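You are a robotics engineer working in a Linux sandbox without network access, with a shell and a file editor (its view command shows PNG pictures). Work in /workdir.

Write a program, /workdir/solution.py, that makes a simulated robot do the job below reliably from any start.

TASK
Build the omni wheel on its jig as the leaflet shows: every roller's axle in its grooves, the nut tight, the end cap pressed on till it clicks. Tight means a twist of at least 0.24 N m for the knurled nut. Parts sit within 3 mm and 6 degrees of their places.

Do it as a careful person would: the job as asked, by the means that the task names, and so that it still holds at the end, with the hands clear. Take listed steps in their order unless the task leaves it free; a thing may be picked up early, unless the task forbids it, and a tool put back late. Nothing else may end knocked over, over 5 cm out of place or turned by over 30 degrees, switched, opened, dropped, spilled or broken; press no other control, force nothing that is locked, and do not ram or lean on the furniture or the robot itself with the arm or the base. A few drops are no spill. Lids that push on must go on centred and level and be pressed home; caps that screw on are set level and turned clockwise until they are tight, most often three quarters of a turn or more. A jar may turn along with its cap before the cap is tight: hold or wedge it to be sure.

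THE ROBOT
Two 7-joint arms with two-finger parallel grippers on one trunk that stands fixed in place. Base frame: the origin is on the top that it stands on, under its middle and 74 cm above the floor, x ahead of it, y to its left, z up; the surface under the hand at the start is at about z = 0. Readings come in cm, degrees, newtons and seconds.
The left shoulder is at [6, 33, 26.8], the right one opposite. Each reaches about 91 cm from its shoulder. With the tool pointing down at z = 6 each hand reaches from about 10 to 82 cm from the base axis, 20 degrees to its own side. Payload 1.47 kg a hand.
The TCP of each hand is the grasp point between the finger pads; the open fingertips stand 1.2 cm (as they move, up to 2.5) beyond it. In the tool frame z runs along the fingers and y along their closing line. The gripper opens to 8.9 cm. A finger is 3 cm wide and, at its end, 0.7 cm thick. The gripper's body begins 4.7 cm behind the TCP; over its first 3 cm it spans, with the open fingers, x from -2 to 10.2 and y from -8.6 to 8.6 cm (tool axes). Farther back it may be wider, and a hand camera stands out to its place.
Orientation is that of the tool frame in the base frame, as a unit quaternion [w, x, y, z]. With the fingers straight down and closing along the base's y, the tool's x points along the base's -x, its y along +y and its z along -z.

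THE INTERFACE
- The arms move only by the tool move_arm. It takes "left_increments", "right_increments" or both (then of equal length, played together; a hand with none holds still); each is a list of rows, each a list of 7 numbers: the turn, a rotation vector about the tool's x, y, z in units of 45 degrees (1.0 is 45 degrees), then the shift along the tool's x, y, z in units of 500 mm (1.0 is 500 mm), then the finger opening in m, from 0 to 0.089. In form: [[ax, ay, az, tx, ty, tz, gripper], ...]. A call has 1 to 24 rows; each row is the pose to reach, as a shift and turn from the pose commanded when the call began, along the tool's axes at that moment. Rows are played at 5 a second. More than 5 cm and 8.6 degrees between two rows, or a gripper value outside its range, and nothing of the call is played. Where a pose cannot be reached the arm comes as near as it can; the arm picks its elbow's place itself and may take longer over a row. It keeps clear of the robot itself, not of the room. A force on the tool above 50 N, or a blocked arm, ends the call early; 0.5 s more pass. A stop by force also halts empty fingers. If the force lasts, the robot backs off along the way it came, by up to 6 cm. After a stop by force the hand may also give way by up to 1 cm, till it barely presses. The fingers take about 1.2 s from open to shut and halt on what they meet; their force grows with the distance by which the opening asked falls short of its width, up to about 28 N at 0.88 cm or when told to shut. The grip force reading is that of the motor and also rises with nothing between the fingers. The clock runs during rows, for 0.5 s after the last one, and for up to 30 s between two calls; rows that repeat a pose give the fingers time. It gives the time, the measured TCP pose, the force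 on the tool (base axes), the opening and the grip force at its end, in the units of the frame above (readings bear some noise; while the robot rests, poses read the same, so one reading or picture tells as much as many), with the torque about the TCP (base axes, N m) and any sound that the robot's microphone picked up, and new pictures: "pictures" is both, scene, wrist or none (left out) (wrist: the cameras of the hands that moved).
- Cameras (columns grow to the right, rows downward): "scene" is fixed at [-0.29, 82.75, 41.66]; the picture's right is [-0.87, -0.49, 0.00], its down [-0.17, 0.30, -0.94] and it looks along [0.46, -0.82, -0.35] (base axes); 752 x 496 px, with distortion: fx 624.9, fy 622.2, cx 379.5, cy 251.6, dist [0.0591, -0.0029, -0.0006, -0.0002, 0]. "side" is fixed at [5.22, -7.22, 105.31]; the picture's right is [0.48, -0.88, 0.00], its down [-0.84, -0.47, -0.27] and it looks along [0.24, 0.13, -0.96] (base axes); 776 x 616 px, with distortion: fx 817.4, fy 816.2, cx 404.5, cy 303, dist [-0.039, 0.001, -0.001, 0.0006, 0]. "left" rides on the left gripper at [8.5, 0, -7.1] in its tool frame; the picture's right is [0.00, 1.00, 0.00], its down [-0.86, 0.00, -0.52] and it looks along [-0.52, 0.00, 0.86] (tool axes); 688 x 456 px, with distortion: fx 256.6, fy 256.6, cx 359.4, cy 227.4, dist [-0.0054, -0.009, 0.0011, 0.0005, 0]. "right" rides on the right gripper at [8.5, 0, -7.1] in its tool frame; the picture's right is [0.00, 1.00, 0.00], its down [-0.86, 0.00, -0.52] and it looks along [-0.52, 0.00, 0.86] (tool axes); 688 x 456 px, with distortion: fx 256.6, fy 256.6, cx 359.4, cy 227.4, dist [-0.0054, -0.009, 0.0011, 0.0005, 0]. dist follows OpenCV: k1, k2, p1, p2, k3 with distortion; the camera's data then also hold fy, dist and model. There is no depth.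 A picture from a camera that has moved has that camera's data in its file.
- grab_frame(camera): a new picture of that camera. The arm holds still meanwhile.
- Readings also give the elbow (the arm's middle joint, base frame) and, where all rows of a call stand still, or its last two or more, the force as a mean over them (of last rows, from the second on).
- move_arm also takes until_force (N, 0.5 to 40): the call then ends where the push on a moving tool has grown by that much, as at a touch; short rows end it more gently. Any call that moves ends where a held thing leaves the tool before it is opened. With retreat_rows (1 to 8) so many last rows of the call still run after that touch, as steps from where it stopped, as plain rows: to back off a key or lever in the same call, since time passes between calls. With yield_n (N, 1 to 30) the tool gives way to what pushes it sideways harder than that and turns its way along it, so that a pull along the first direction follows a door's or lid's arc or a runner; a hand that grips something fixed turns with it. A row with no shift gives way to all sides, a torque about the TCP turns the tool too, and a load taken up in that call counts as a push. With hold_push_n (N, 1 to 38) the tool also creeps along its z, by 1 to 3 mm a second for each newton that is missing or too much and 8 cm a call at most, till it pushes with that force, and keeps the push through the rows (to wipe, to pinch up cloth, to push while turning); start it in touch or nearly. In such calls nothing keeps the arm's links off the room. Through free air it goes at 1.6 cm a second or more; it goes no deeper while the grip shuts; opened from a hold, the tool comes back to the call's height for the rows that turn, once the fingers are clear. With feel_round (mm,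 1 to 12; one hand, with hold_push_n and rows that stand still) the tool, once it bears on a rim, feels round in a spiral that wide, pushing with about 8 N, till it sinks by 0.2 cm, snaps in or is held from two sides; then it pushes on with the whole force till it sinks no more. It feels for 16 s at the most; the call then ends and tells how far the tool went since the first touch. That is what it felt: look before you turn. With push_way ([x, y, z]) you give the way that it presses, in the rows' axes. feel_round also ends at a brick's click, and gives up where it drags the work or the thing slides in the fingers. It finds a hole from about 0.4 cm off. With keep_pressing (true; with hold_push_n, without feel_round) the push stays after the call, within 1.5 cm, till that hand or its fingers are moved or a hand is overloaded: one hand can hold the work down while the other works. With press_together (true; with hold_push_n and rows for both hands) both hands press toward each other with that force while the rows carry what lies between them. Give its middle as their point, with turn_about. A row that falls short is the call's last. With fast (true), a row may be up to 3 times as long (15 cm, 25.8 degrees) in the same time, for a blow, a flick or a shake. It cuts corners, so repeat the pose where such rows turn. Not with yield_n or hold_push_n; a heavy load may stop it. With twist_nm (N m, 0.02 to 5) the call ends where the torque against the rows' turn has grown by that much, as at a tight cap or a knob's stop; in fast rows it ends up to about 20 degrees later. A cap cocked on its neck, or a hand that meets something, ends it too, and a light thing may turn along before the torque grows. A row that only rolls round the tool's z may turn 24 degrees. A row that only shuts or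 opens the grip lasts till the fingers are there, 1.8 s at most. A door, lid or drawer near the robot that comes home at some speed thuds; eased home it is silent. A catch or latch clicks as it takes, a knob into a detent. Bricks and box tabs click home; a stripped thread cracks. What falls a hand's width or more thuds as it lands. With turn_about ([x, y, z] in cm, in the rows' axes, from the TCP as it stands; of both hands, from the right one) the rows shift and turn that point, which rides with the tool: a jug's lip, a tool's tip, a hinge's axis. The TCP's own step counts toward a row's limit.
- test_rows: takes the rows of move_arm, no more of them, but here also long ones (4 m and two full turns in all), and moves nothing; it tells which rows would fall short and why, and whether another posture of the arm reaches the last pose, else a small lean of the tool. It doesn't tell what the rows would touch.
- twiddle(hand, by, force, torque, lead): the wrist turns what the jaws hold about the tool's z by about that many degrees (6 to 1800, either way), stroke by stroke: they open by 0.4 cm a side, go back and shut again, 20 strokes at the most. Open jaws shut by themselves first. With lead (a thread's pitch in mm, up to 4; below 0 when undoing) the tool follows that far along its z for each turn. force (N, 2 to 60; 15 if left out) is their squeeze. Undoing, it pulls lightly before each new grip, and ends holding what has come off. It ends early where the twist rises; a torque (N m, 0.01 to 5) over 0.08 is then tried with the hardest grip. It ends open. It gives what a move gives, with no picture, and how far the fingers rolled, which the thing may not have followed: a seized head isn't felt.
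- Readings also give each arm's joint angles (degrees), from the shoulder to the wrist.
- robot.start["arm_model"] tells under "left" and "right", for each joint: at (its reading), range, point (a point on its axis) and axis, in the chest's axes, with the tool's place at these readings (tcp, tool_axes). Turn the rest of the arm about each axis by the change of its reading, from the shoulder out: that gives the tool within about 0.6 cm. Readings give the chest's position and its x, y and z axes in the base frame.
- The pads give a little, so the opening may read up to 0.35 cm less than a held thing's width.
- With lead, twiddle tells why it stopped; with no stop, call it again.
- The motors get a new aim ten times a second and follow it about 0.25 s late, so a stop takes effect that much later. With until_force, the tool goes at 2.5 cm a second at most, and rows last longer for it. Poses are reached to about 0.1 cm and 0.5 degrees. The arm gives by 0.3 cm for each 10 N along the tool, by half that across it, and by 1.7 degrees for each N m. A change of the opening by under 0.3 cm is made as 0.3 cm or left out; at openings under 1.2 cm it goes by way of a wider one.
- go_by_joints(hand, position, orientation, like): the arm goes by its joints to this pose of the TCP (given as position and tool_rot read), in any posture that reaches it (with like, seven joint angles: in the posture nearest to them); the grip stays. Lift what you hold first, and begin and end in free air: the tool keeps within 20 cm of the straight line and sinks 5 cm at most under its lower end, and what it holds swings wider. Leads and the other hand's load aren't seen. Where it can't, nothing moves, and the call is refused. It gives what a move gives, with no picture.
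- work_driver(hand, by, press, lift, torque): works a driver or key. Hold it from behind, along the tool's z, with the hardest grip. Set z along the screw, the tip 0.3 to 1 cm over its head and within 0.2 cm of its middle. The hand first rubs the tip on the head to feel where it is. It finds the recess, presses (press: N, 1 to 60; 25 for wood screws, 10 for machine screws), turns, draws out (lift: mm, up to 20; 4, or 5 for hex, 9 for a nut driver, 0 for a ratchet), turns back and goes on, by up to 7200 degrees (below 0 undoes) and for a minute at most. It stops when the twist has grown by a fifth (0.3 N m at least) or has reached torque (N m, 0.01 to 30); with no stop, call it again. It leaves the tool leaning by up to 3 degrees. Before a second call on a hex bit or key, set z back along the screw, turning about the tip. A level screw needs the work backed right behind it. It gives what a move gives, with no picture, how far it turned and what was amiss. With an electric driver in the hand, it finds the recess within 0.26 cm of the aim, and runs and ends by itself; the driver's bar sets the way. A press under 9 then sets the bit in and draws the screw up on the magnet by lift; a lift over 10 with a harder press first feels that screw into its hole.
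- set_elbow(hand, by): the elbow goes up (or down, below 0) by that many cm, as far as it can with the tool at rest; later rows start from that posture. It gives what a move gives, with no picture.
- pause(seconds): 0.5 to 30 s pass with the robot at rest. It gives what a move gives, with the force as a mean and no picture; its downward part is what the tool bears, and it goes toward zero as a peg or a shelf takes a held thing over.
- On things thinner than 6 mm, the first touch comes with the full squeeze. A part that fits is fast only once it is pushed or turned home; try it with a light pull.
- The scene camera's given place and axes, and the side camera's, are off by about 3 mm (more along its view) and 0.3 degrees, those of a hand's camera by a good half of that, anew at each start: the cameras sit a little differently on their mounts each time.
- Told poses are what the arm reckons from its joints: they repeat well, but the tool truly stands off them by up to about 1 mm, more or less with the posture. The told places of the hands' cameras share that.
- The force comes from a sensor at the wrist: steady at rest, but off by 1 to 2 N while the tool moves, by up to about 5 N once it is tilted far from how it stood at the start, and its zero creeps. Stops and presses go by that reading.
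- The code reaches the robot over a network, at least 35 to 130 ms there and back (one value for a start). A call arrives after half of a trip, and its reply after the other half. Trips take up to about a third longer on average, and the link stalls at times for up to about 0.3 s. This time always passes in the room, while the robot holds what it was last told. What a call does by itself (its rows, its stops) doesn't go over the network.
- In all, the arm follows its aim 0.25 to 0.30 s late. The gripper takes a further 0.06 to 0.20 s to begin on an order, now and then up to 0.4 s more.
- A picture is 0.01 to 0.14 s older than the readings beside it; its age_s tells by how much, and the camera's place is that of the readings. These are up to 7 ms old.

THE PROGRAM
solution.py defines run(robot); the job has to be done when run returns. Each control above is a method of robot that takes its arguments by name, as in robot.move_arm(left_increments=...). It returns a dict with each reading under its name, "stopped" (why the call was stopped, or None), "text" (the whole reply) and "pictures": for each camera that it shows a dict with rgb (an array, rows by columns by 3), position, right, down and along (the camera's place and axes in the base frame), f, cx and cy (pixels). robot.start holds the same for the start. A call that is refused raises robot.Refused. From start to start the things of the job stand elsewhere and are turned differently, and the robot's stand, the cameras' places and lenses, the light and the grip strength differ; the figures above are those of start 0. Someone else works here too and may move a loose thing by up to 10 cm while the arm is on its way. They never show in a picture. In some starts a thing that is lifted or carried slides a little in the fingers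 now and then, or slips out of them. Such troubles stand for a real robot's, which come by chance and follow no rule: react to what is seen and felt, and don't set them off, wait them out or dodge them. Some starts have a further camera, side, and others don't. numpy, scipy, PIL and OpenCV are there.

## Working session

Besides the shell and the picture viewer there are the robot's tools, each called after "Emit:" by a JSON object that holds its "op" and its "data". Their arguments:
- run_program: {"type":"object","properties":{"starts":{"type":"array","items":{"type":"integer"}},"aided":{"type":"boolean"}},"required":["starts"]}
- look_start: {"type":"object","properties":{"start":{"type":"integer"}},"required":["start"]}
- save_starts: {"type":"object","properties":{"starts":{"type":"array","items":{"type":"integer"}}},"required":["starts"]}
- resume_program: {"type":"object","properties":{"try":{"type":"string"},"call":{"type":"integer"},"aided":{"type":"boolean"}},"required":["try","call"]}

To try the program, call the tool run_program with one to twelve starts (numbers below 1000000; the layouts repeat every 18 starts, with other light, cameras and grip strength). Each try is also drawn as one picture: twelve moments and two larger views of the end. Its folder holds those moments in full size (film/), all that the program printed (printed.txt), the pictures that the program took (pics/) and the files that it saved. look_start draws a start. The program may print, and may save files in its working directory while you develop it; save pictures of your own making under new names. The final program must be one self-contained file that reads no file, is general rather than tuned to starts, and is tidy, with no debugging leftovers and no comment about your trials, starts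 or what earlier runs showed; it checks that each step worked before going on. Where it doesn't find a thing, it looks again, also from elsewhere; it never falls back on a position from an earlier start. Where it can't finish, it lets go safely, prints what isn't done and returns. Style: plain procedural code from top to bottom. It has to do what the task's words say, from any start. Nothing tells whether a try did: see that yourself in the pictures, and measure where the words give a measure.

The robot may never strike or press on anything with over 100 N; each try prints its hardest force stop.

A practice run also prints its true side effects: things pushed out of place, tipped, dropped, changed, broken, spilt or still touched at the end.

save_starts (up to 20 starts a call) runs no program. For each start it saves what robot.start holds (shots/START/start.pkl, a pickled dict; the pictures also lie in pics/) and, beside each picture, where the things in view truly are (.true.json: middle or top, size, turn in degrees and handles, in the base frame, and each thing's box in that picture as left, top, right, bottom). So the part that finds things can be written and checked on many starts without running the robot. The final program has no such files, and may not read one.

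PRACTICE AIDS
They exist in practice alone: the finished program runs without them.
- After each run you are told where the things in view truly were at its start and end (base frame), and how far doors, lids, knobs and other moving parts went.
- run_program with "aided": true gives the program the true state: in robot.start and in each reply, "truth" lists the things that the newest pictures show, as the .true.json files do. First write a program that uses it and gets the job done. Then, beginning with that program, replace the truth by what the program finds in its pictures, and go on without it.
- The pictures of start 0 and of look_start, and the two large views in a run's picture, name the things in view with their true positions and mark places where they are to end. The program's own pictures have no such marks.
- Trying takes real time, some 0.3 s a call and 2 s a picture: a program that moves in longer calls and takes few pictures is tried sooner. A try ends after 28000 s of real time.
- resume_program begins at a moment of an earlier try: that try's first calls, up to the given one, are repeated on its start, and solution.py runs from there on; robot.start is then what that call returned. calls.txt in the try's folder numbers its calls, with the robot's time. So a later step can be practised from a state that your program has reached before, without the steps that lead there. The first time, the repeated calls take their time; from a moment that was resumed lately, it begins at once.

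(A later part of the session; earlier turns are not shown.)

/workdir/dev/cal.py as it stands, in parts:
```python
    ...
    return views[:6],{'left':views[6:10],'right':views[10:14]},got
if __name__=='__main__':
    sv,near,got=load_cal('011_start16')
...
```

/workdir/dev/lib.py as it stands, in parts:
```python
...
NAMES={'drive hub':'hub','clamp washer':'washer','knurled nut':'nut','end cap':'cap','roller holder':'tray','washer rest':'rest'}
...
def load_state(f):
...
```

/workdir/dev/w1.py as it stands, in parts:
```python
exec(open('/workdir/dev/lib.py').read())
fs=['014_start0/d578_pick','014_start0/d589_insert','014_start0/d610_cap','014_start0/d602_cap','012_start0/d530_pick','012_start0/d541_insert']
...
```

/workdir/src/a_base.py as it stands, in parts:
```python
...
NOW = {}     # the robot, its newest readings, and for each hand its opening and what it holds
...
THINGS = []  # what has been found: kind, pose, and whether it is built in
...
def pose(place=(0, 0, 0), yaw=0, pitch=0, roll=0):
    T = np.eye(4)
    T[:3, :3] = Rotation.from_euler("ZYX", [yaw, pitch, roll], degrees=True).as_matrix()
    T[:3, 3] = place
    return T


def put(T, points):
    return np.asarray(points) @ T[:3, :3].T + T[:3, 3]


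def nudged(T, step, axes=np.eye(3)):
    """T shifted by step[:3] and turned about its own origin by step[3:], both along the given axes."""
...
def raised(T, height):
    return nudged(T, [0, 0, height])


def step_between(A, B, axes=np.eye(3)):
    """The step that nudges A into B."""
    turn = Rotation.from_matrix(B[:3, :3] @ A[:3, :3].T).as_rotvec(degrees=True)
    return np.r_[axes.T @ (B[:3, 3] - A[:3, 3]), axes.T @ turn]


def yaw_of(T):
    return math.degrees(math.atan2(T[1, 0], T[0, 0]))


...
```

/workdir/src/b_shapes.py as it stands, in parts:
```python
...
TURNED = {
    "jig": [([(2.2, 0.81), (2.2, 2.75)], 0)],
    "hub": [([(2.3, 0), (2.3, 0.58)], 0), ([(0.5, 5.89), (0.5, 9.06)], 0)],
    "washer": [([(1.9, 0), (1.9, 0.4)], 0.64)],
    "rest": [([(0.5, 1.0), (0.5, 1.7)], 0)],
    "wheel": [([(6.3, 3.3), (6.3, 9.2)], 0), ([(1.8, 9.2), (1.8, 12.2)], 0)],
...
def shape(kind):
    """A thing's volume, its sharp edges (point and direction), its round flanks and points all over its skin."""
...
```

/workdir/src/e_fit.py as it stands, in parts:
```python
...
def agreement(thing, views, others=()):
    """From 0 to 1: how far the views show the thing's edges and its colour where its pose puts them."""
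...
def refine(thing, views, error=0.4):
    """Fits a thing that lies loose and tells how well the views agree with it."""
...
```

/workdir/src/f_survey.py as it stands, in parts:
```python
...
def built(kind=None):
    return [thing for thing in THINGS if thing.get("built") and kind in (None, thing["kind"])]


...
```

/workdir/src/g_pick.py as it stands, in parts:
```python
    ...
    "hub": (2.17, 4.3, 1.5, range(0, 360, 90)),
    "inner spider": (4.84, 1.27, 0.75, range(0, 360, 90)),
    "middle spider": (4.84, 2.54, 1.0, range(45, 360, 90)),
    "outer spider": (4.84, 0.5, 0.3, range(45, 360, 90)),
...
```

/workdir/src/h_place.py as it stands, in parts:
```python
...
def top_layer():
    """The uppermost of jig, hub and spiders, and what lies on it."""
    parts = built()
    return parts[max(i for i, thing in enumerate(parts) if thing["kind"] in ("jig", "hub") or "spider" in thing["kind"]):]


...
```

```bash
cd /workdir && python3 dev/ev.py 016_start11 0 9999 | grep -v "turn in seat" | cut -c1-170
```

```text
== 016_start11
377 [('jig', '(29.12 5.49 -0.03 y-1.3 t0.0)'), ('tray', '(24.51 25.94 0.00 y90.0 t0.0)'), ('tray', '(33.59 27.71 0.00 y85.7 t0.0)'), ('outer spider', '(23.16 -26.19 0.00 
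377 plan roller (33.08 24.09 1.78 y124.0 t0.9) cost 135 left (([0.6, -0.5, 2.7]), ([0., -15., 12.]), 3.55)
377 plan roller (24.47 24.38 1.78 y36.4 t0.2) cost 129 left (([-0.6, -0.5, 2.7]), ([-0., 15., 12.]), 4.35)
384 pick (24.47 24.38 1.78 y36.4 t0.2) -> (24.50 24.44 1.77 y37.1 t-0.1) merit 0.65 | true-est [0. -0.04 0.13] dyaw -0.1 tilt 0
387 gripped F [-0.1, 0.5, 0.7] M [-0.08, -0.05, 0.03] w 2.73 27.6 [0.08 0.06 -0.05 -0.01 0.11 -0.12]
389 spot [30. -9. 1.39] cost 3
392 grip [-0.04 0.03 0.02 0.03 0.6 -0.42] merit 0.61 0 | true-est [-0.05 -0.04 0.13] dyaw -0.5 tilt 12
394 set down [0.06 0.02 -0.11 -0.01 0.01 0.03] F [-0.2, 0.5, 0.9] M [-0.08, -0.05, 0.02] w 2.73
397 plan roller (30.00 -9.00 1.39 y0.0 t0.0) cost 7 left (([0. , 0. , 1.8]), ([0., 0., 0.]), 4.35)
404 pick (30.00 -9.00 1.39 y0.0 t0.0) -> (30.15 -8.98 1.47 y0.8 t3.1) merit 0.00 | true-est [-5.25 3.58 -0.07] dyaw -9.8 tilt 46
404 LOST roller (30.15 -8.98 1.47 y0.8 t3.1)
412 detect roller (24.86 -5.37 1.26 y75.9 t5.3) score 1.54 merit 0.66
412 in the way? roller (24.86 -5.37 1.26 y75.9 t5.3) 0 0
412 plan roller (24.86 -5.37 1.26 y75.9 t5.3) cost 10 left (([-0. , 0. , 1.8]), ([-0., 0., -0.]), 4.35)
419 pick (24.86 -5.37 1.26 y75.9 t5.3) -> (24.85 -5.34 1.37 y75.2 t2.4) merit 0.71 | true-est [0.05 -0.06 0.03] dyaw 5.8 tilt 46
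422 gripped F [0.2, -0.6, 0.2] M [0.06, 0.02, 0.01] w 2.76 27.5 [0.02 -0.01 -0.02 0.27 0.13 0.02]
427 grip [0.01 0.01 -0.03 -0. -0.71 -0.89] merit 0.49 0 | true-est [-0. -0.07 -0.06] dyaw 6.1 tilt 69
427 wheel [-0.08 0.02 0.02] top [-0.08 0.02 0.16] | true-est [0.04 -0.01 -0.04] dyaw -0.4 tilt 0
430 grip [-0.01 0.01 0.04 -0.01 -1.48 -0.] merit 0.58 1 | true-est [0.06 -0. 0.02] dyaw 4.2 tilt 69
430 wheel [0.03 0. 0.01] top [0.03 -0. 0.11] | true-est [0.01 -0.01 -0.04] dyaw -0.5 tilt 0
432 miss [-0.02 0.01 0.05 -0.04 -0.01 0.07]
433 lowered to -0.00 False F [-0.2, 0.2, 1.9] M [-0.04, 0.04, 0.0] w 2.76
439 wheel [-0.01 -0.01 -0.19] top [-0. -0.02 -0.21] | true-est [0.01 0. -0.04] dyaw -0.3 tilt 0
439 placed [-0.02 -0.02 0.06 -0. 0.61 0.94] merit 0.59 | true-est [0.03 0. -0.06] dyaw -1.2 tilt 67
439 plan roller (33.08 24.09 1.78 y124.0 t0.9) cost 134 left (([0.6, -0.5, 2.7]), ([0., -15., 12.]), 3.55)
446 pick (33.08 24.09 1.78 y124.0 t0.9) -> (33.07 24.12 1.84 y123.3 t-2.9) merit 0.38 | true-est [-0.07 0.08 0.06] dyaw -0.3 tilt 5
449 gripped F [0.1, 0.2, 0.6] M [-0.08, -0.01, 0.02] w 2.73 27.9 [0.08 0.02 0.03 -0.06 -0.02 0.05]
451 spot [30. -9. 1.39] cost 4
454 grip [-0.12 0.04 0.03 -0.04 1.48 0.05] merit 0.60 0 | true-est [-0.12 0.01 0.05] dyaw 1.0 tilt 13
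456 set down [0.03 0.03 -0.05 0.05 -0.02 0.12] F [0.0, -1.0, -0.1] M [0.12, -0.04, 0.05] w 2.73
459 plan roller (30.00 -9.00 1.39 y0.0 t0.0) cost 8 left (([0. , 0. , 1.8]), ([0., 0., 0.]), 4.35)
466 pick (30.00 -9.00 1.39 y0.0 t0.0) -> (29.95 -9.19 1.38 y-3.4 t-3.1) merit 0.41 | true-est [0.15 -0.11 0.02] dyaw 4.4 tilt 5
469 gripped F [0.0, 0.0, 0.4] M [-0.03, 0.01, 0.01] w 2.76 27.9 [0.01 -0.02 0.04 -0. -0.07 0.08]
474 grip [-0.18 0.04 0.09 -0.01 1.36 -3.44] merit 0.48 4 | true-est [0.09 0.01 0.07] dyaw 0.8 tilt 21
474 wheel [0.02 -0.04 0.12] top [0.04 -0.04 0.06] | true-est [-0.03 0.04 -0.04] dyaw -0.4 tilt 0
477 grip [-0.02 -0.02 0.01 0. 0.1 -0.79] merit 0.53 0 | true-est [0.13 -0.09 0.01] dyaw -0.4 tilt 21
477 wheel [-0.02 0.02 0.13] top [-0.01 0.03 0.12] | true-est [-0.01 0.02 -0.04] dyaw -0.5 tilt 0
479 miss [-0.01 -0.01 -0.02 -0.11 -0.13 0.13]
480 lowered to -0.11 False F [-0.5, 1.1, 2.8] M [-0.08, 0.0, 0.04] w 2.76
486 wheel [-0. -0.03 0.06] top [-0. -0.03 -0.] | true-est [-0.01 0.04 -0.04] dyaw -0.5 tilt 0
486 placed [-0.08 -0.03 -0.02 -0. 0.84 0.76] merit 0.61 | true-est [0.05 -0.01 0.02] dyaw -1.2 tilt 19
486 plan outer spider (23.16 -26.19 0.00 y78.6 t0.0) cost 12 left (([-0. , -0. , 2.5]), ([45., 0., 0.]), 6.44)
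490 pick (23.16 -26.19 0.00 y78.6 t0.0) -> (23.12 -26.18 0.00 y78.6 t0.0) merit 0.83 | true-est [-0.02 0.08 0.06] dyaw 0.4 tilt 0
493 gripped F [0.0, -0.3, 0.8] M [0.02, 0.0, 0.01] w 4.76 27.4 [0.01 0.03 0.06 0.16 0.05 -0.2]
498 grip [-0.02 0.03 0.01 0.08 0.06 -0.04] merit 0.85 0 | true-est [-0.01 0.02 0.06] dyaw -0.2 tilt 0
498 wheel [0.02 0. 0.05] top [0.02 -0.01 -0.11] | true-est [-0.04 0.05 -0.04] dyaw -0.4 tilt 0
501 grip [-0. 0. -0.01 -0.01 -0.17 -0.01] merit 0.86 0 | true-est [-0.01 0.01 0.] dyaw -0.2 tilt 0
501 wheel [-0.02 0.01 0.14] top [-0.03 -0.01 0.36] | true-est [-0. 0.06 -0.04] dyaw -0.7 tilt 0
503 miss [-0.01 0.05 -0.01 -0.32 -0.05 -0.04]
504 lowered to 0.66 True F [-0.1, 0.2, 0.6] M [0.02, 0.05, -0.02] w 4.76
505 grip [-0. -0. -0.01 -0.05 -0.21 0.01] merit 0.84 0 | true-est [0.05 -0.01 -0.01] dyaw 0.3 tilt 0
506 push to 0.64 F [-2.0, 2.4, 7.1] M [0.16, 0.16, 0.01] w 4.76
507 lowered to 0.03 True F [-0.1, -0.2, 1.0] M [0.11, 0.03, 0.02] w 4.76
512 aim left [-0.06 0.14 -0.08 -0.28 -0.38 -0.11]
513 wheel [-0.01 -0.01 0.04] top [-0.01 -0.01 -0.3] | true-est [0.01 0.07 -0.04] dyaw -0.4 tilt 0
513 placed [-0.02 0.04 -0.03 0.14 -0.21 0.23] merit 0.78 | true-est [0.1 -0.03 0.09] dyaw 0.3 tilt 0
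513 plan washer (43.57 23.45 1.00 y0.0 t0.0) cost 7 left (([0. , 0. , 2.1]), ([-120., 0., 0.]), 5.4)
517 pick (43.57 23.45 1.00 y0.0 t0.0) -> (43.59 23.47 1.00 y0.0 t0.0) merit 0.96 | true-est [0.01 0.03 -0.] dyaw -10.0 tilt 0
520 gripped F [0.2, -0.3, 0.4] M [0.04, 0.01, 0.01] w 3.46 21.9 [0.03 -0.04 0.01 -0.04 -0.16 -0.26]
523 aim left [0.1 0.11 0.01 -0.01 0.04 0.28]
525 grip [0.03 0.02 0.01 0.14 0.51 -0.01] merit 0.75 0 | true-est [0.01 -0.03 -0.04] dyaw -7.8 tilt 0
525 wheel [0.03 -0. 0.05] top [0.03 -0. 0.13] | true-est [0.03 -0.05 0.06] dyaw 0.2 tilt 0
528 grip [-0. 0. -0. 0.15 -0.06 -0.01] merit 0.73 0 | true-est [-0.06 0.04 0.05] dyaw -7.8 tilt 0
528 wheel [0.03 -0.02 -0.06] top [0.03 -0.02 -0.07] | true-est [-0. -0.03 0.06] dyaw 0.3 tilt 0
530 miss [-0.04 0.03 0.03 -0.12 0.01 -0.13]
531 lowered to 1.99 False F [-0.2, -0.2, 0.2] M [0.02, -0.05, 0.01] w 3.46
532 lowered to 1.24 False F [-0.1, -0.1, 0.1] M [0.01, -0.03, 0.0] w 3.46
533 aim left [-0. -0.02 0.15 0.23 0.01 0.13]
533 lowered to -0.05 False F [-0.4, 0.3, 2.8] M [0.1, -0.02, 0.02] w 3.46
539 wheel [-0.02 0.01 0.] top [-0.02 0.01 -0.07] | true-est [-0.09 -0.04 0.06] dyaw -0.6 tilt 0
539 placed [0.01 -0.06 0.02 -1.53 1.73 -0.] merit 0.80 | true-est [0.04 0.01 -0.02] dyaw -7.6 tilt 0
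539 plan nut (41.78 33.78 0.00 y5.1 t0.0) cost 6 left (([-0. , 0. , 2.7]), ([-105., 0., 0.]), 5.06)
543 pick (41.78 33.78 0.00 y5.1 t0.0) -> (41.82 33.81 0.00 y34.4 t0.0) merit 0.79 | true-est [-0.02 -0.01 -0.] dyaw 29.6 tilt 0
543 plan nut (41.82 33.81 0.00 y34.4 t0.0) cost 5 left (([-0. , 0. , 2.7]), ([-135., 0., 0.]), 5.06)
547 pick (41.82 33.81 0.00 y34.4 t0.0) -> (41.87 33.82 0.00 y34.4 t0.0) merit 0.78 | true-est [-0.07 -0.02 -0.] dyaw 29.6 tilt 0
550 gripped F [0.1, -0.3, 0.4] M [0.04, 0.01, 0.01] w 3.29 23.9 [0.01 0.01 0. 0.02 0.16 0.09]
555 grip [-0.04 0.03 0.01 0.02 0.32 0.57] merit 0.55 0 | true-est [0.04 0.04 0.04] dyaw 30.0 tilt 0
555 wheel [-0.01 0. 0.03] top [-0.01 0. 0.03] | true-est [-0.07 -0.04 0.06] dyaw -0.7 tilt 0
558 grip [-0.01 -0. 0.01 0.1 -0.34 0.05] merit 0.56 0 | true-est [-0.03 0.03 0.02] dyaw 29.6 tilt 0
558 wheel [0.02 0.02 0.01] top [0.02 0.02 -0.06] | true-est [-0.1 -0.07 0.06] dyaw -0.6 tilt 0
560 miss [-0.03 0.01 -0. -0.04 -0.19 0.1]
561 lowered to -0.16 False F [0.2, -0.3, 0.2] M [0.05, 0.01, 0.0] w 3.29
565 twiddle stopped=None | fingers rolled: 900.0 | strokes: 6
565 twiddled 900 None F [-0.2, -0.3, 0.3] M [0.04, -0.05, 0.01] w 4.76
566 twiddle stopped=None | fingers rolled: 771.0 | strokes: 6
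566 twiddled 900 None F [-0.1, -0.3, 0.4] M [0.05, -0.02, 0.01] w 4.76
567 twiddle stopped=the twist at the wrist rose to the torque asked for | fingers rolled: 471.0 | strokes: 5 | stopped: the twist at the wrist rose to the torque asked fo
567 twiddled 900 the twist at the wrist rose to the torque asked for F [-0.1, -0.3, 0.1] M [0.04, -0.03, 0.01] w 4.87
571 aim left [-0.08 0.1 -0.07 -0.2 -0.28 -0.]
572 wheel [-0.1 0.01 -0.13] top [-0.1 0.01 -2.73] | true-est [-0. 0.03 -0.04] dyaw 0.1 tilt 0
572 nut [0.06 0.05 -0.04 -0.66 -1.04 27.44] merit 0.60 | true-est [0.05 -0.02 0.04] dyaw -29.3 tilt 0
572 placed [0.06 0.05 -0.04 -0.66 -1.04 27.44] merit 0.60 | true-est [0.05 -0.02 0.04] dyaw -29.3 tilt 0
572 plan cap (32.62 14.99 -0.00 y-0.0 t0.0) cost 7 left (([0. , 0. , 2.9]), ([-135., 0., 0.]), 3.8)
576 pick (32.62 14.99 -0.00 y-0.0 t0.0) -> (32.67 15.03 -0.00 y0.0 t0.0) merit 0.84 | true-est [-0.07 -0.03 0.] dyaw 37.0 tilt 0
579 gripped F [0.0, -0.3, 0.2] M [0.03, -0.03, 0.0] w 2.17 22.5 [-0.04 -0.02 0.02 -0.26 0.02 0.01]
584 grip [-0.04 0.04 0. -0.11 1.01 0.03] merit 0.64 0 | true-est [0.03 0.01 0.06] dyaw 36.1 tilt 0
584 wheel [0.04 -0.01 0.15] top [0.04 -0.01 -0.01] | true-est [-0.04 0.03 -0.04] dyaw 0.1 tilt 0
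587 grip [0.01 0. -0. -0.06 0.35 0.01] merit 0.66 0 | true-est [-0.04 0.02 -0.04] dyaw 36.2 tilt 1
587 wheel [0. 0.01 0.12] top [0. 0.01 -0.1] | true-est [-0.04 0.02 -0.04] dyaw 0.2 tilt 0
589 miss [0.01 0.03 -0.02 0.16 0.08 -0.14]
591 move_arm stopped=stopped in row 4 (left hand): it sank and bears again, or is held from two sides; the commanded pose is now the measured one | the left tool went sin
591 pressed 14 0.01 F [-0.7, -0.1, 0.9] M [0.04, -0.05, 0.0] w 2.17
597 wheel [0.01 0.01 0.17] top [0.01 0.01 -0.] | true-est [-0.05 0.02 -0.04] dyaw 0.2 tilt 0
597 placed [-0.08 -0.05 0.05 -0.49 1.72 -0.02] merit 0.83 | true-est [0. 0.05 -0.05] dyaw 36.3 tilt 0
   repeats: {}
```

View /workdir/runs/016_start11/film.png

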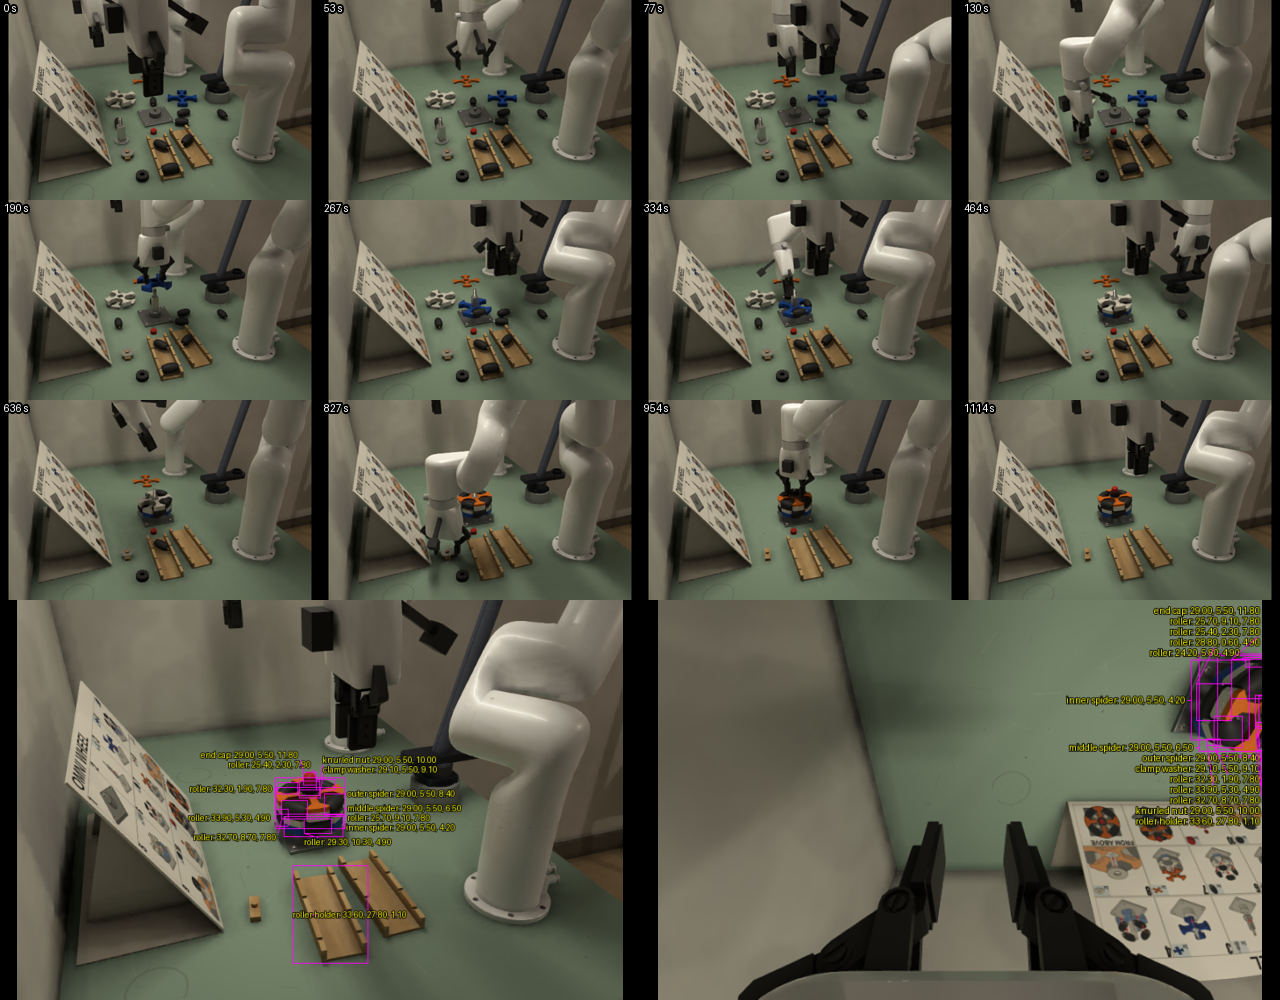

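```bash
cd /workdir && python3 dev/cat.py 400 3 "016_start11/d446_pick*.jpg" "016_start11/d466_pick*.jpg" "016_start11/d474_insert*.jpg" "016_start11/d427_insert*.jpg"; cat dev/cat.py
```

```text
['d446_pick0.jpg', 'd446_pick1.jpg', 'd466_pick0.jpg', 'd466_pick1.jpg', 'd474_insert0.jpg', 'd427_insert0.jpg']
import sys,glob,cv2,numpy as np
# cat.py size cols files... -> pics/a.png
size,cols=int(sys.argv[1]),int(sys.argv[2])
fs=[f for p in sys.argv[3:] for f in sorted(glob.glob('/workdir/runs/'+p))]
ims=[cv2.imread(f) for f in fs]
ims=[cv2.resize(i,(size,int(size*ims[0].shape[0]/ims[0].shape[1])),interpolation=cv2.INTER_AREA) for i in ims]
while len(ims)%cols: ims.append(ims[0]*0)
cv2.imwrite('/workdir/pics/a.png',np.vstack([np.hstack(ims[k:k+cols]) for k in range(0,len(ims),cols)]))
print([f.split('/')[-1] for f in fs])
```

View /workdir/pics/a.png

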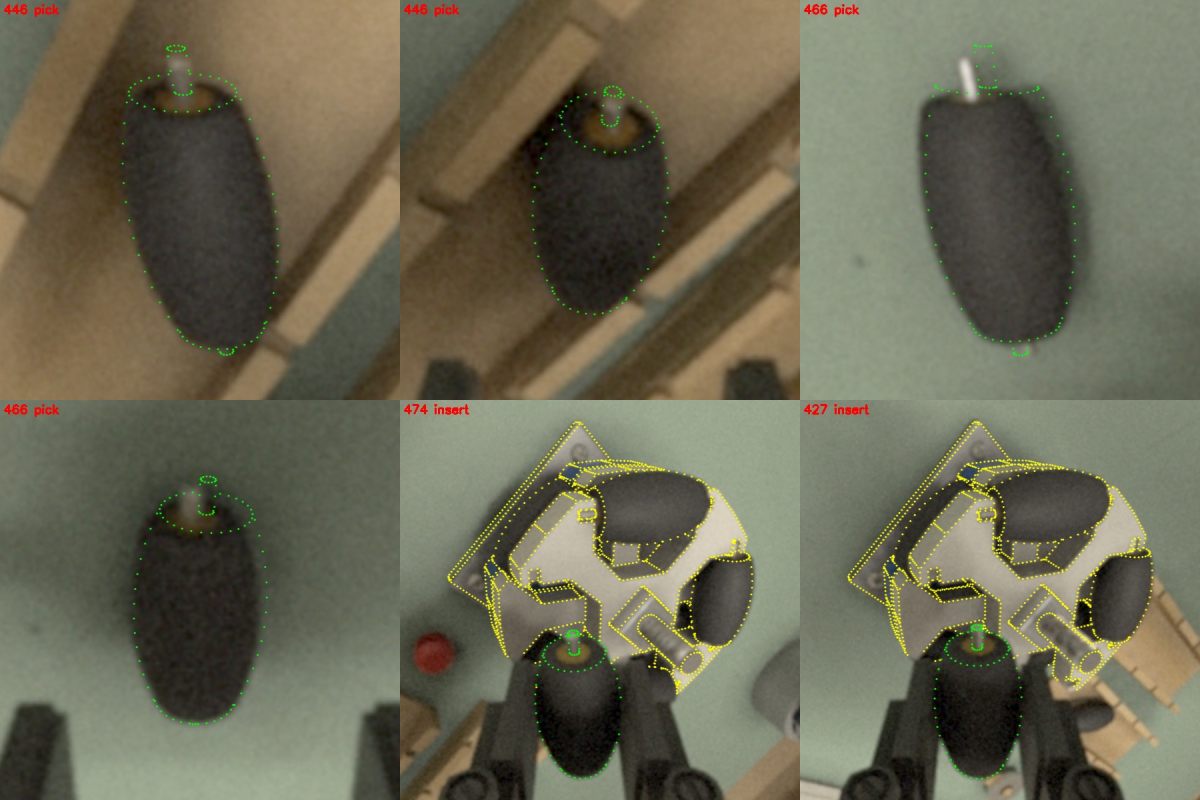

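```bash
cd /workdir && cat > dev/v2.py <<'E'
exec(open('/workdir/dev/lib.py').read())
rng=np.random.default_rng(0)
fs=sorted(glob.glob('/workdir/runs/01[16]_*/d*_pick.pkl'))
CASES=[]
for f in fs:
    d=pickle.load(open(f,'rb'))
    if d['things'][0]['kind']=='roller': CASES.append(f)
def run_all(name,fn=None):
    rng=np.random.default_rng(0); E=[];M=[]
    for f in CASES:
        views,things,truth=load_state(f); t=things[0]
        ts=[u for u in truth if u['name']=='roller']
        if not ts: continue
        u=min(ts,key=lambda u:norm(t['pose'][:3,3]-u['centre']))
        if norm(t['pose'][:3,3]-u['centre'])>0.6: continue
        base=t['pose'].copy()
        for k in range(3):
            ax=pose(yaw=yaw_of(base))[:3,:3]
            t['pose']=nudged(base,rng.normal(0,1,6)*[.15,.15,.08,0,2,3],ax)
            m=(fn or refine)(t,views,0.3)
            E.append(np.r_[ax.T@(u['centre']-t['pose'][:3,3]),(u['yaw']-yaw_of(t['pose'])+45)%90-45]);M.append(m)
    E=np.array(E);M=np.array(M)
    print(name,len(M),'merit',np.percentile(M,[0,5,25,50,90]),'mean',E.mean(0),'rms',np.sqrt((E**2).mean(0)),'p97',np.percentile(abs(E),97,axis=0),flush=True)
if __name__=='__main__':
    run_all('base')
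    TURNED['roller'].append(([(0.46,-2.34),(0.46,2.34)],0)); shape.cache_clear()
    run_all('bush')
    _o=outline
    def outline(kind,T,eye):
        p,a=_o(kind,T,eye)
        if kind!='roller': return p,a
        F=T@shape(kind)['frame']; q=put(inv(F),p); e=put(inv(F),eye); r=norm(q[:,:2],axis=1)
        rim=(abs(q[:,2])>2.32)&(r>0.8)
        face=(e[2]-q[:,2])*q[:,2]>0; flank=((e-q)*np.c_[q[:,:2]/r[:,None],0.41*np.sign(q[:,2])]).sum(1)>0
        keep=~(rim&face&flank)
        return p[keep],a[keep]
    run_all('bush, no near rim')
    TURNED['roller'].pop(); shape.cache_clear()
    run_all('no near rim')
E
time python3 dev/v2.py
```

```text
base 219 merit [0.22 0.29 0.59 0.69 0.75] mean [0.02 0.   0.06 0.44] rms [0.12 0.12 0.1  2.91] p97 [0.28 0.35 0.25 7.8 ]
bush 219 merit [0.2  0.28 0.54 0.65 0.73] mean [0.02 0.   0.06 0.42] rms [0.12 0.12 0.11 2.95] p97 [0.28 0.34 0.26 7.7 ]
bush, no near rim 219 merit [0.17 0.31 0.55 0.67 0.76] mean [0.02 0.   0.06 0.48] rms [0.12 0.12 0.11 2.99] p97 [0.3  0.36 0.28 7.67]
no near rim 219 merit [0.18 0.31 0.62 0.72 0.8 ] mean [0.02 0.   0.05 0.48] rms [0.13 0.12 0.13 3.06] p97 [0.31 0.35 0.34 8.4 ]
real	1m7.914s
user	1m7.029s
sys	0m0.704s
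```

```bash
cd /workdir && python3 - <<'E'
s=open('dev/v2.py').read()
s=s[:s.index("def run_all")]+'''def run_all(name,fn=None,show=False):
    rng=np.random.default_rng(0); E=[];M=[];S=[];t0=time.time()
    for f in CASES:
        views,things,truth=load_state(f); t=things[0]
        ts=[u for u in truth if u['name']=='roller']
        if not ts: continue
        u=min(ts,key=lambda u:norm(t['pose'][:3,3]-u['centre']))
        if norm(t['pose'][:3,3]-u['centre'])>0.6: continue
        base=t['pose'].copy();ax=pose(yaw=yaw_of(base))[:3,:3];P=[]
        for k in range(3):
            t['pose']=nudged(base,rng.normal(0,1,6)*[.15,.15,.08,0,2,3],ax)
            m=(fn or refine)(t,views,0.3)
            E.append(ax.T@(u['centre']-t['pose'][:3,3]));M.append(m);P.append(step_between(base,t['pose'],ax))
        S.append(np.std(P,0))
        if show and min(M[-3:])<.45: print(f[14:],len(views),np.array(M[-3:]),S[-1])
    E=np.array(E);M=np.array(M)
    print(name,len(M),'merit',np.percentile(M,[0,5,25,50,90]),'mean',E.mean(0),'rms',np.sqrt((E**2).mean(0)),'p97',np.percentile(abs(E),97,axis=0),'spread',np.mean(S,0),np.percentile(S,90,axis=0),'%.0fs'%(time.time()-t0),flush=True)
'''
open('dev/v2.py','w').write(s)
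E
cat > /tmp/t.py <<'E'
exec(open('/workdir/dev/v2.py').read())
run_all('base',show=True)
def f2(t,views,e): return refine(t,views,0.6)
run_all('err .6',f2)
def f3(t,views,e): refine(t,views,0.7); return refine(t,views,0.3)
run_all('err .7 .3',f3)
E
python3 /tmp/t.py
```

```text
011_start0/d232_pick.pkl 2 [0.75 0.29 0.75] [0.   0.09 0.   0.06 0.18 1.43]
011_start11/d156_pick.pkl 2 [0.77 0.77 0.25] [0.02 0.14 0.1  0.05 0.84 1.59]
011_start11/d221_pick.pkl 2 [0.46 0.59 0.26] [0.07 0.23 0.08 0.01 3.91 1.25]
011_start11/d287_pick.pkl 2 [0.73 0.29 0.73] [0.05 0.08 0.03 0.07 0.08 1.7 ]
011_start11/d320_pick.pkl 2 [0.39 0.62 0.56] [0.15 0.01 0.06 0.06 3.56 2.02]
011_start13/d215_pick.pkl 2 [0.31 0.65 0.65] [0.03 0.12 0.09 0.07 1.98 2.54]
011_start13/d311_pick.pkl 2 [0.72 0.41 0.73] [0.04 0.08 0.04 0.05 0.57 3.51]
011_start16/d054_pick.pkl 2 [0.67 0.34 0.68] [0.   0.02 0.05 0.05 2.15 1.35]
011_start16/d101_pick.pkl 2 [0.65 0.65 0.26] [0.14 0.11 0.03 0.04 2.93 1.87]
011_start16/d239_pick.pkl 2 [0.44 0.75 0.4 ] [0.   0.05 0.   0.1  0.29 2.54]
011_start16/d266_pick.pkl 2 [0.33 0.27 0.24] [0.09 0.01 0.08 0.16 4.83 1.93]
011_start16/d375_pick.pkl 2 [0.71 0.4  0.7 ] [0.06 0.03 0.03 0.11 1.84 2.65]
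011_start16/d598_pick.pkl 2 [0.25 0.22 0.76] [0.04 0.2  0.05 0.02 2.29 1.59]
011_start16/d612_pick.pkl 2 [0.33 0.71 0.32] [0.25 0.11 0.18 0.06 1.2  3.19]
011_start16/d635_pick.pkl 2 [0.29 0.44 0.26] [0.09 0.18 0.11 0.02 3.15 1.88]
011_start7/d055_pick.pkl 2 [0.37 0.68 0.64] [0.02 0.09 0.03 0.08 1.23 2.53]
011_start7/d078_pick.pkl 2 [0.63 0.42 0.7 ] [0.03 0.16 0.13 0.13 0.61 1.13]
011_start7/d102_pick.pkl 2 [0.27 0.32 0.39] [0.02 0.08 0.11 0.02 0.5  3.55]
011_start7/d477_pick.pkl 2 [0.72 0.42 0.72] [0.1  0.01 0.01 0.05 5.61 0.97]
011_start7/d506_pick.pkl 2 [0.56 0.3  0.74] [0.07 0.17 0.06 0.03 2.13 0.86]
011_start7/d535_pick.pkl 2 [0.39 0.75 0.73] [0.04 0.09 0.1  0.03 1.64 3.39]
011_start7/d622_pick.pkl 2 [0.42 0.31 0.67] [0.02 0.22 0.11 0.02 2.23 1.99]
011_start8/d147_pick.pkl 2 [0.73 0.72 0.4 ] [0.16 0.01 0.01 0.01 1.   2.44]
016_start11/d384_pick.pkl 2 [0.29 0.66 0.64] [0.01 0.09 0.03 0.05 0.15 4.51]
016_start11/d419_pick.pkl 2 [0.4  0.71 0.72] [0.13 0.02 0.03 0.15 4.28 0.22]
016_start11/d446_pick.pkl 2 [0.33 0.59 0.3 ] [0.16 0.05 0.1  0.04 1.89 2.26]
016_start11/d466_pick.pkl 2 [0.3  0.6  0.41] [0.02 0.12 0.03 0.1  0.56 3.96]
base 219 merit [0.22 0.29 0.59 0.69 0.75] mean [0.02 0.   0.06] rms [0.12 0.12 0.1 ] p97 [0.28 0.35 0.25] spread [0.03 0.04 0.03 0.06 1.15 0.93] [0.1  0.12 0.1  0.11 3.02 2.54] 18s
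err .6 219 merit [0.33 0.58 0.67 0.72 0.76] mean [0.01 0.01 0.06] rms [0.09 0.08 0.08] p97 [0.19 0.2  0.15] spread [0.01 0.   0.01 0.07 0.28 0.14] [0.02 0.01 0.02 0.14 0.78 0.27] 18s
err .7 .3 219 merit [0.37 0.61 0.68 0.72 0.76] mean [0.01 0.01 0.06] rms [0.08 0.08 0.08] p97 [0.19 0.2  0.16] spread [0.   0.   0.01 0.07 0.19 0.07] [0.   0.   0.   0.13 0.11 0.04] 32s
```

```bash
cd /workdir && cat > dev/v3.py <<'E'
exec(open('/workdir/dev/lib.py').read())
log=lambda *a:None
_MID = {'hub': 4.53, 'inner spider': .825, 'middle spider': 1.46, 'outer spider': .44, 'washer': .2, 'nut': .7, 'cap': .8, 'roller': 0}
def err(t,truth):
    ts=[u for u in truth if NAMES.get(u['name'],u['name'])==t['kind']]
    if not ts: return None
    c=put(t['pose'],[0,0,_MID[t['kind']]]); u=min(ts,key=lambda u:norm(c-u['centre']))
    return u['centre']-c
def report(name,R):
    for k in sorted(R):
        E,M,S=[np.array(x) for x in zip(*R[k])]
        print('%-10s %-13s n%d'%(name,k,len(M)),'merit',np.percentile(M,[0,5,50]),'mean',E.mean((0,1)),'rms',np.sqrt((E**2).mean((0,1))),'spread90',np.percentile(S,90,axis=0),flush=True)
def picks(name,fn):
    rng=np.random.default_rng(0);R={}
    for f in sorted(glob.glob('/workdir/runs/01[16]_*/d*_pick.pkl')):
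        views,things,truth=load_state(f); t=things[0]
        if t['kind']=='roller' or err(t,truth) is None or norm(err(t,truth))>.5: continue
        base=t['pose'].copy();E=[];M=[];P=[]
        for k in range(3):
            t['pose']=nudged(base,rng.normal(0,1,6)*[.18,.18,0,0,0,2]);M.append(fn(t,views));E.append(err(t,truth));P.append(step_between(base,t['pose']))
        R.setdefault(t['kind'],[]).append((E,M,np.std(P,0)))
    report(name,R)
def inhand(name,fn):
    rng=np.random.default_rng(0);R={}
    for f in sorted(glob.glob('/workdir/runs/01[16]_*/d*_insert.pkl'))[::2]:
        views,things,truth=load_state(f); t=things[0]; v=views[0]; h=v['hand']; A=v['tool'][:3,:3]
        if err(t,truth) is None or norm(err(t,truth))>.5: continue
        base=t['pose'].copy();E=[];M=[];P=[];NOW[h]['thing']=t
        for k in range(2):
            NOW[h]['held']=inv(v['tool'])@nudged(base,rng.normal(0,1,6)*[.1,.04,.04,0,1,1],A);M.append(fn(h,v));E.append(A.T@err(t,truth));P.append(step_between(base,t['pose'],A))
        R.setdefault(t['kind'],[]).append((E,M,np.std(P,0)))
    report(name,R)
def wheels(name,fn):
    rng=np.random.default_rng(0);R={}
    for f in sorted(glob.glob('/workdir/runs/01[16]_*/d*_insert.pkl'))[::4]:
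        views,things,truth=load_state(f)
        b=built(); base=[raised(t['pose'],-b[0]['pose'][2,3]) for t in b];E=[];M=[];P=[]
        if len(b)<3: continue
        for k in range(2):
            D=nudged(base[0],rng.normal(0,1,6)*[.1,.1,0,0,0,0])@inv(base[0]); D2=nudged(base[0],[0,0,0,0,0,rng.normal(0,1.5)])@inv(base[0])
            for i,(t,T) in enumerate(zip(b,base)): t['pose']=D@(D2 if i else np.eye(4))@T
            fn(views); t=top_layer()[0]; e=err(t,truth)
            if e is None: break
            M.append(agreement(t,views,THINGS));E.append(e);P.append(step_between(base[0],t['pose']))
        else: R.setdefault('all',[]).append((E,M,np.std(P,0)))
    report(name,R)
_fit=fit
def scaled(s):
    global fit
    def fit(groups, views, slack, others=(), axes=np.eye(3), error=0.3, calibrate=False): _fit(groups,views,slack,others,axes,error*s,calibrate)
if __name__=='__main__':
  for s in (1,1.6,2.4):
    scaled(s)
    if sys.argv[1]=='a':
        picks('x%.1f'%s,lambda t,v:refine(t,v,0.3)); wheels('x%.1f'%s,check_wheel)
    else: inhand('x%.1f'%s,check_grip)
E
(OMP_NUM_THREADS=1 python3 dev/v3.py a > /tmp/c1.txt 2>&1 & OMP_NUM_THREADS=1 python3 dev/v3.py b > /tmp/c2.txt 2>&1; wait; cat /tmp/c1.txt /tmp/c2.txt)
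```

```text
x1.0       cap           n1 merit [0.22 0.28 0.83] mean [0.13 0.01 0.  ] rms [0.31 0.06 0.  ] spread90 [0.28 0.06 0.   0.   0.   1.28]
x1.0       hub           n7 merit [0.32 0.33 0.57] mean [-0.01  0.01 -0.08] rms [0.09 0.05 0.12] spread90 [0.01 0.01 0.11 0.79 0.55 3.89]
x1.0       inner spider  n6 merit [0.26 0.31 0.82] mean [-0.01  0.   -0.02] rms [0.12 0.09 0.02] spread90 [0.11 0.07 0.   0.   0.   0.72]
x1.0       middle spider n6 merit [0.25 0.27 0.81] mean [-0.04 -0.01  0.04] rms [0.13 0.09 0.04] spread90 [0.06 0.1  0.   0.   0.   0.93]
x1.0       nut           n2 merit [0.78 0.78 0.78] mean [-0.05 -0.01 -0.  ] rms [0.05 0.02 0.  ] spread90 [0.   0.   0.   0.   0.   0.04]
x1.0       outer spider  n5 merit [0.33 0.68 0.87] mean [-0.06  0.03  0.06] rms [0.08 0.08 0.06] spread90 [0.02 0.05 0.   0.   0.   0.51]
x1.0       washer        n13 merit [0.17 0.85 0.9 ] mean [-0.06  0.   -0.  ] rms [0.09 0.07 0.  ] spread90 [0.   0.   0.   0.   0.   1.79]
x1.0       all           n33 merit [0.12 0.18 0.71] mean [-0.01 -0.    0.07] rms [0.08 0.1  0.12] spread90 [0.07 0.04 0.   0.   0.   0.61]
x1.6       cap           n1 merit [0.83 0.83 0.83] mean [-0.07 -0.03  0.  ] rms [0.07 0.03 0.  ] spread90 [0.   0.   0.   0.   0.   0.96]
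x1.6       hub           n7 merit [0.32 0.33 0.6 ] mean [-0.03  0.02 -0.05] rms [0.08 0.05 0.07] spread90 [0.02 0.01 0.05 0.48 0.73 2.47]
x1.6       inner spider  n6 merit [0.78 0.78 0.84] mean [-0.03  0.02 -0.02] rms [0.07 0.08 0.02] spread90 [0. 0. 0. 0. 0. 0.]
x1.6       middle spider n6 merit [0.77 0.77 0.81] mean [-0.02  0.02  0.04] rms [0.08 0.04 0.04] spread90 [0. 0. 0. 0. 0. 0.]
x1.6       nut           n2 merit [0.78 0.78 0.78] mean [-0.05 -0.01 -0.  ] rms [0.05 0.02 0.  ] spread90 [0.   0.   0.   0.   0.   0.01]
x1.6       outer spider  n5 merit [0.83 0.84 0.88] mean [-0.06  0.04  0.06] rms [0.07 0.06 0.06] spread90 [0. 0. 0. 0. 0. 0.]
x1.6       washer        n13 merit [0.84 0.85 0.9 ] mean [-0.07 -0.01 -0.  ] rms [0.08 0.04 0.  ] spread90 [0.   0.   0.   0.   0.   1.79]
x1.6       all           n33 merit [0.14 0.22 0.71] mean [-0.    0.    0.07] rms [0.08 0.08 0.12] spread90 [0.06 0.03 0.   0.   0.   0.26]
x2.4       cap           n1 merit [0.83 0.83 0.84] mean [-0.07 -0.03  0.  ] rms [0.07 0.03 0.  ] spread90 [0.   0.   0.   0.   0.   0.69]
x2.4       hub           n7 merit [0.33 0.55 0.61] mean [-0.04  0.02 -0.04] rms [0.09 0.05 0.05] spread90 [0.01 0.01 0.02 0.04 0.79 2.02]
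x2.4       inner spider  n6 merit [0.78 0.78 0.84] mean [-0.03  0.02 -0.02] rms [0.07 0.08 0.02] spread90 [0. 0. 0. 0. 0. 0.]
x2.4       middle spider n6 merit [0.77 0.77 0.81] mean [-0.02  0.02  0.04] rms [0.08 0.04 0.04] spread90 [0. 0. 0. 0. 0. 0.]
x2.4       nut           n2 merit [0.78 0.78 0.78] mean [-0.05 -0.01 -0.  ] rms [0.05 0.02 0.  ] spread90 [0.   0.   0.   0.   0.   0.01]
x2.4       outer spider  n5 merit [0.84 0.84 0.88] mean [-0.06  0.04  0.06] rms [0.07 0.06 0.06] spread90 [0. 0. 0. 0. 0. 0.]
x2.4       washer        n13 merit [0.84 0.85 0.9 ] mean [-0.07 -0.01 -0.  ] rms [0.08 0.04 0.  ] spread90 [0.   0.   0.   0.   0.   1.79]
x2.4       all           n33 merit [0.19 0.44 0.71] mean [0.01 0.01 0.07] rms [0.08 0.08 0.12] spread90 [0.01 0.01 0.   0.   0.   0.09]
x1.0       cap           n1 merit [0.64 0.64 0.65] mean [ 0.04  0.01 -0.07] rms [0.04 0.01 0.07] spread90 [0.02 0.   0.02 0.01 0.02 0.25]
x1.0       hub           n5 merit [0.35 0.35 0.61] mean [0.05 0.02 0.07] rms [0.12 0.06 0.14] spread90 [0.04 0.01 0.08 0.05 0.65 0.38]
x1.0       inner spider  n6 merit [0.78 0.78 0.81] mean [ 0.01 -0.03 -0.01] rms [0.04 0.07 0.03] spread90 [0.   0.   0.01 0.01 0.04 0.01]
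x1.0       middle spider n6 merit [0.75 0.76 0.8 ] mean [ 0.03 -0.04  0.02] rms [0.06 0.08 0.05] spread90 [0.   0.   0.   0.01 0.01 0.01]
x1.0       nut           n1 merit [0.53 0.53 0.54] mean [ 0.09 -0.   -0.07] rms [0.09 0.   0.08] spread90 [0.04 0.   0.03 0.02 0.29 0.08]
x1.0       outer spider  n4 merit [0.84 0.84 0.85] mean [-0.01 -0.01  0.01] rms [0.03 0.03 0.07] spread90 [0.   0.   0.   0.01 0.04 0.01]
x1.0       roller        n51 merit [0.44 0.52 0.63] mean [ 0.08 -0.02 -0.07] rms [0.12 0.06 0.11] spread90 [0.04 0.   0.04 0.01 0.59 0.3 ]
x1.0       washer        n2 merit [0.74 0.74 0.8 ] mean [ 0.13  0.02 -0.12] rms [0.16 0.02 0.18] spread90 [0.02 0.   0.02 0.14 0.12 1.24]
x1.6       cap           n1 merit [0.65 0.65 0.66] mean [ 0.04  0.01 -0.07] rms [0.04 0.01 0.07] spread90 [0.02 0.   0.02 0.02 0.04 0.25]
x1.6       hub           n5 merit [0.35 0.35 0.57] mean [-0.02  0.02  0.09] rms [0.16 0.06 0.16] spread90 [0.03 0.   0.02 0.09 1.4  0.71]
x1.6       inner spider  n6 merit [0.78 0.78 0.81] mean [ 0.01 -0.03 -0.01] rms [0.04 0.07 0.03] spread90 [0.   0.   0.   0.01 0.03 0.  ]
x1.6       middle spider n6 merit [0.75 0.75 0.8 ] mean [ 0.03 -0.04  0.02] rms [0.06 0.08 0.05] spread90 [0.   0.   0.   0.01 0.01 0.01]
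x1.6       nut           n1 merit [0.53 0.54 0.54] mean [ 0.09 -0.   -0.07] rms [0.09 0.   0.08] spread90 [0.04 0.   0.04 0.01 0.27 0.06]
x1.6       outer spider  n4 merit [0.84 0.84 0.85] mean [-0.01 -0.01  0.01] rms [0.03 0.03 0.07] spread90 [0.   0.   0.   0.01 0.04 0.  ]
x1.6       roller        n51 merit [0.47 0.52 0.63] mean [ 0.08 -0.02 -0.07] rms [0.12 0.06 0.11] spread90 [0.04 0.   0.03 0.01 0.45 0.15]
x1.6       washer        n2 merit [0.71 0.71 0.74] mean [ 0.26  0.02 -0.26] rms [0.35 0.02 0.39] spread90 [0.01 0.   0.01 0.08 0.32 1.21]
x2.4       cap           n1 merit [0.65 0.65 0.66] mean [ 0.04  0.01 -0.07] rms [0.04 0.01 0.08] spread90 [0.02 0.   0.02 0.   0.08 0.25]
x2.4       hub           n5 merit [0.35 0.35 0.57] mean [-0.02  0.02  0.11] rms [0.12 0.05 0.17] spread90 [0.03 0.   0.02 0.09 1.9  0.77]
x2.4       inner spider  n6 merit [0.78 0.78 0.81] mean [ 0.01 -0.03 -0.01] rms [0.04 0.07 0.03] spread90 [0.   0.   0.   0.01 0.03 0.01]
x2.4       middle spider n6 merit [0.76 0.76 0.8 ] mean [ 0.03 -0.04  0.02] rms [0.06 0.08 0.05] spread90 [0.   0.   0.   0.01 0.01 0.01]
x2.4       nut           n1 merit [0.53 0.54 0.54] mean [ 0.09 -0.01 -0.07] rms [0.09 0.01 0.08] spread90 [0.04 0.   0.03 0.03 0.26 0.1 ]
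x2.4       outer spider  n4 merit [0.85 0.85 0.85] mean [-0.01 -0.01  0.01] rms [0.03 0.03 0.07] spread90 [0.   0.   0.   0.01 0.04 0.  ]
x2.4       roller        n51 merit [0.45 0.51 0.64] mean [ 0.08 -0.02 -0.07] rms [0.12 0.06 0.11] spread90 [0.04 0.   0.04 0.01 0.43 0.15]
x2.4       washer        n2 merit [0.73 0.73 0.75] mean [ 0.27  0.02 -0.27] rms [0.35 0.02 0.39] spread90 [0.01 0.   0.01 0.06 0.26 1.2 ]
```

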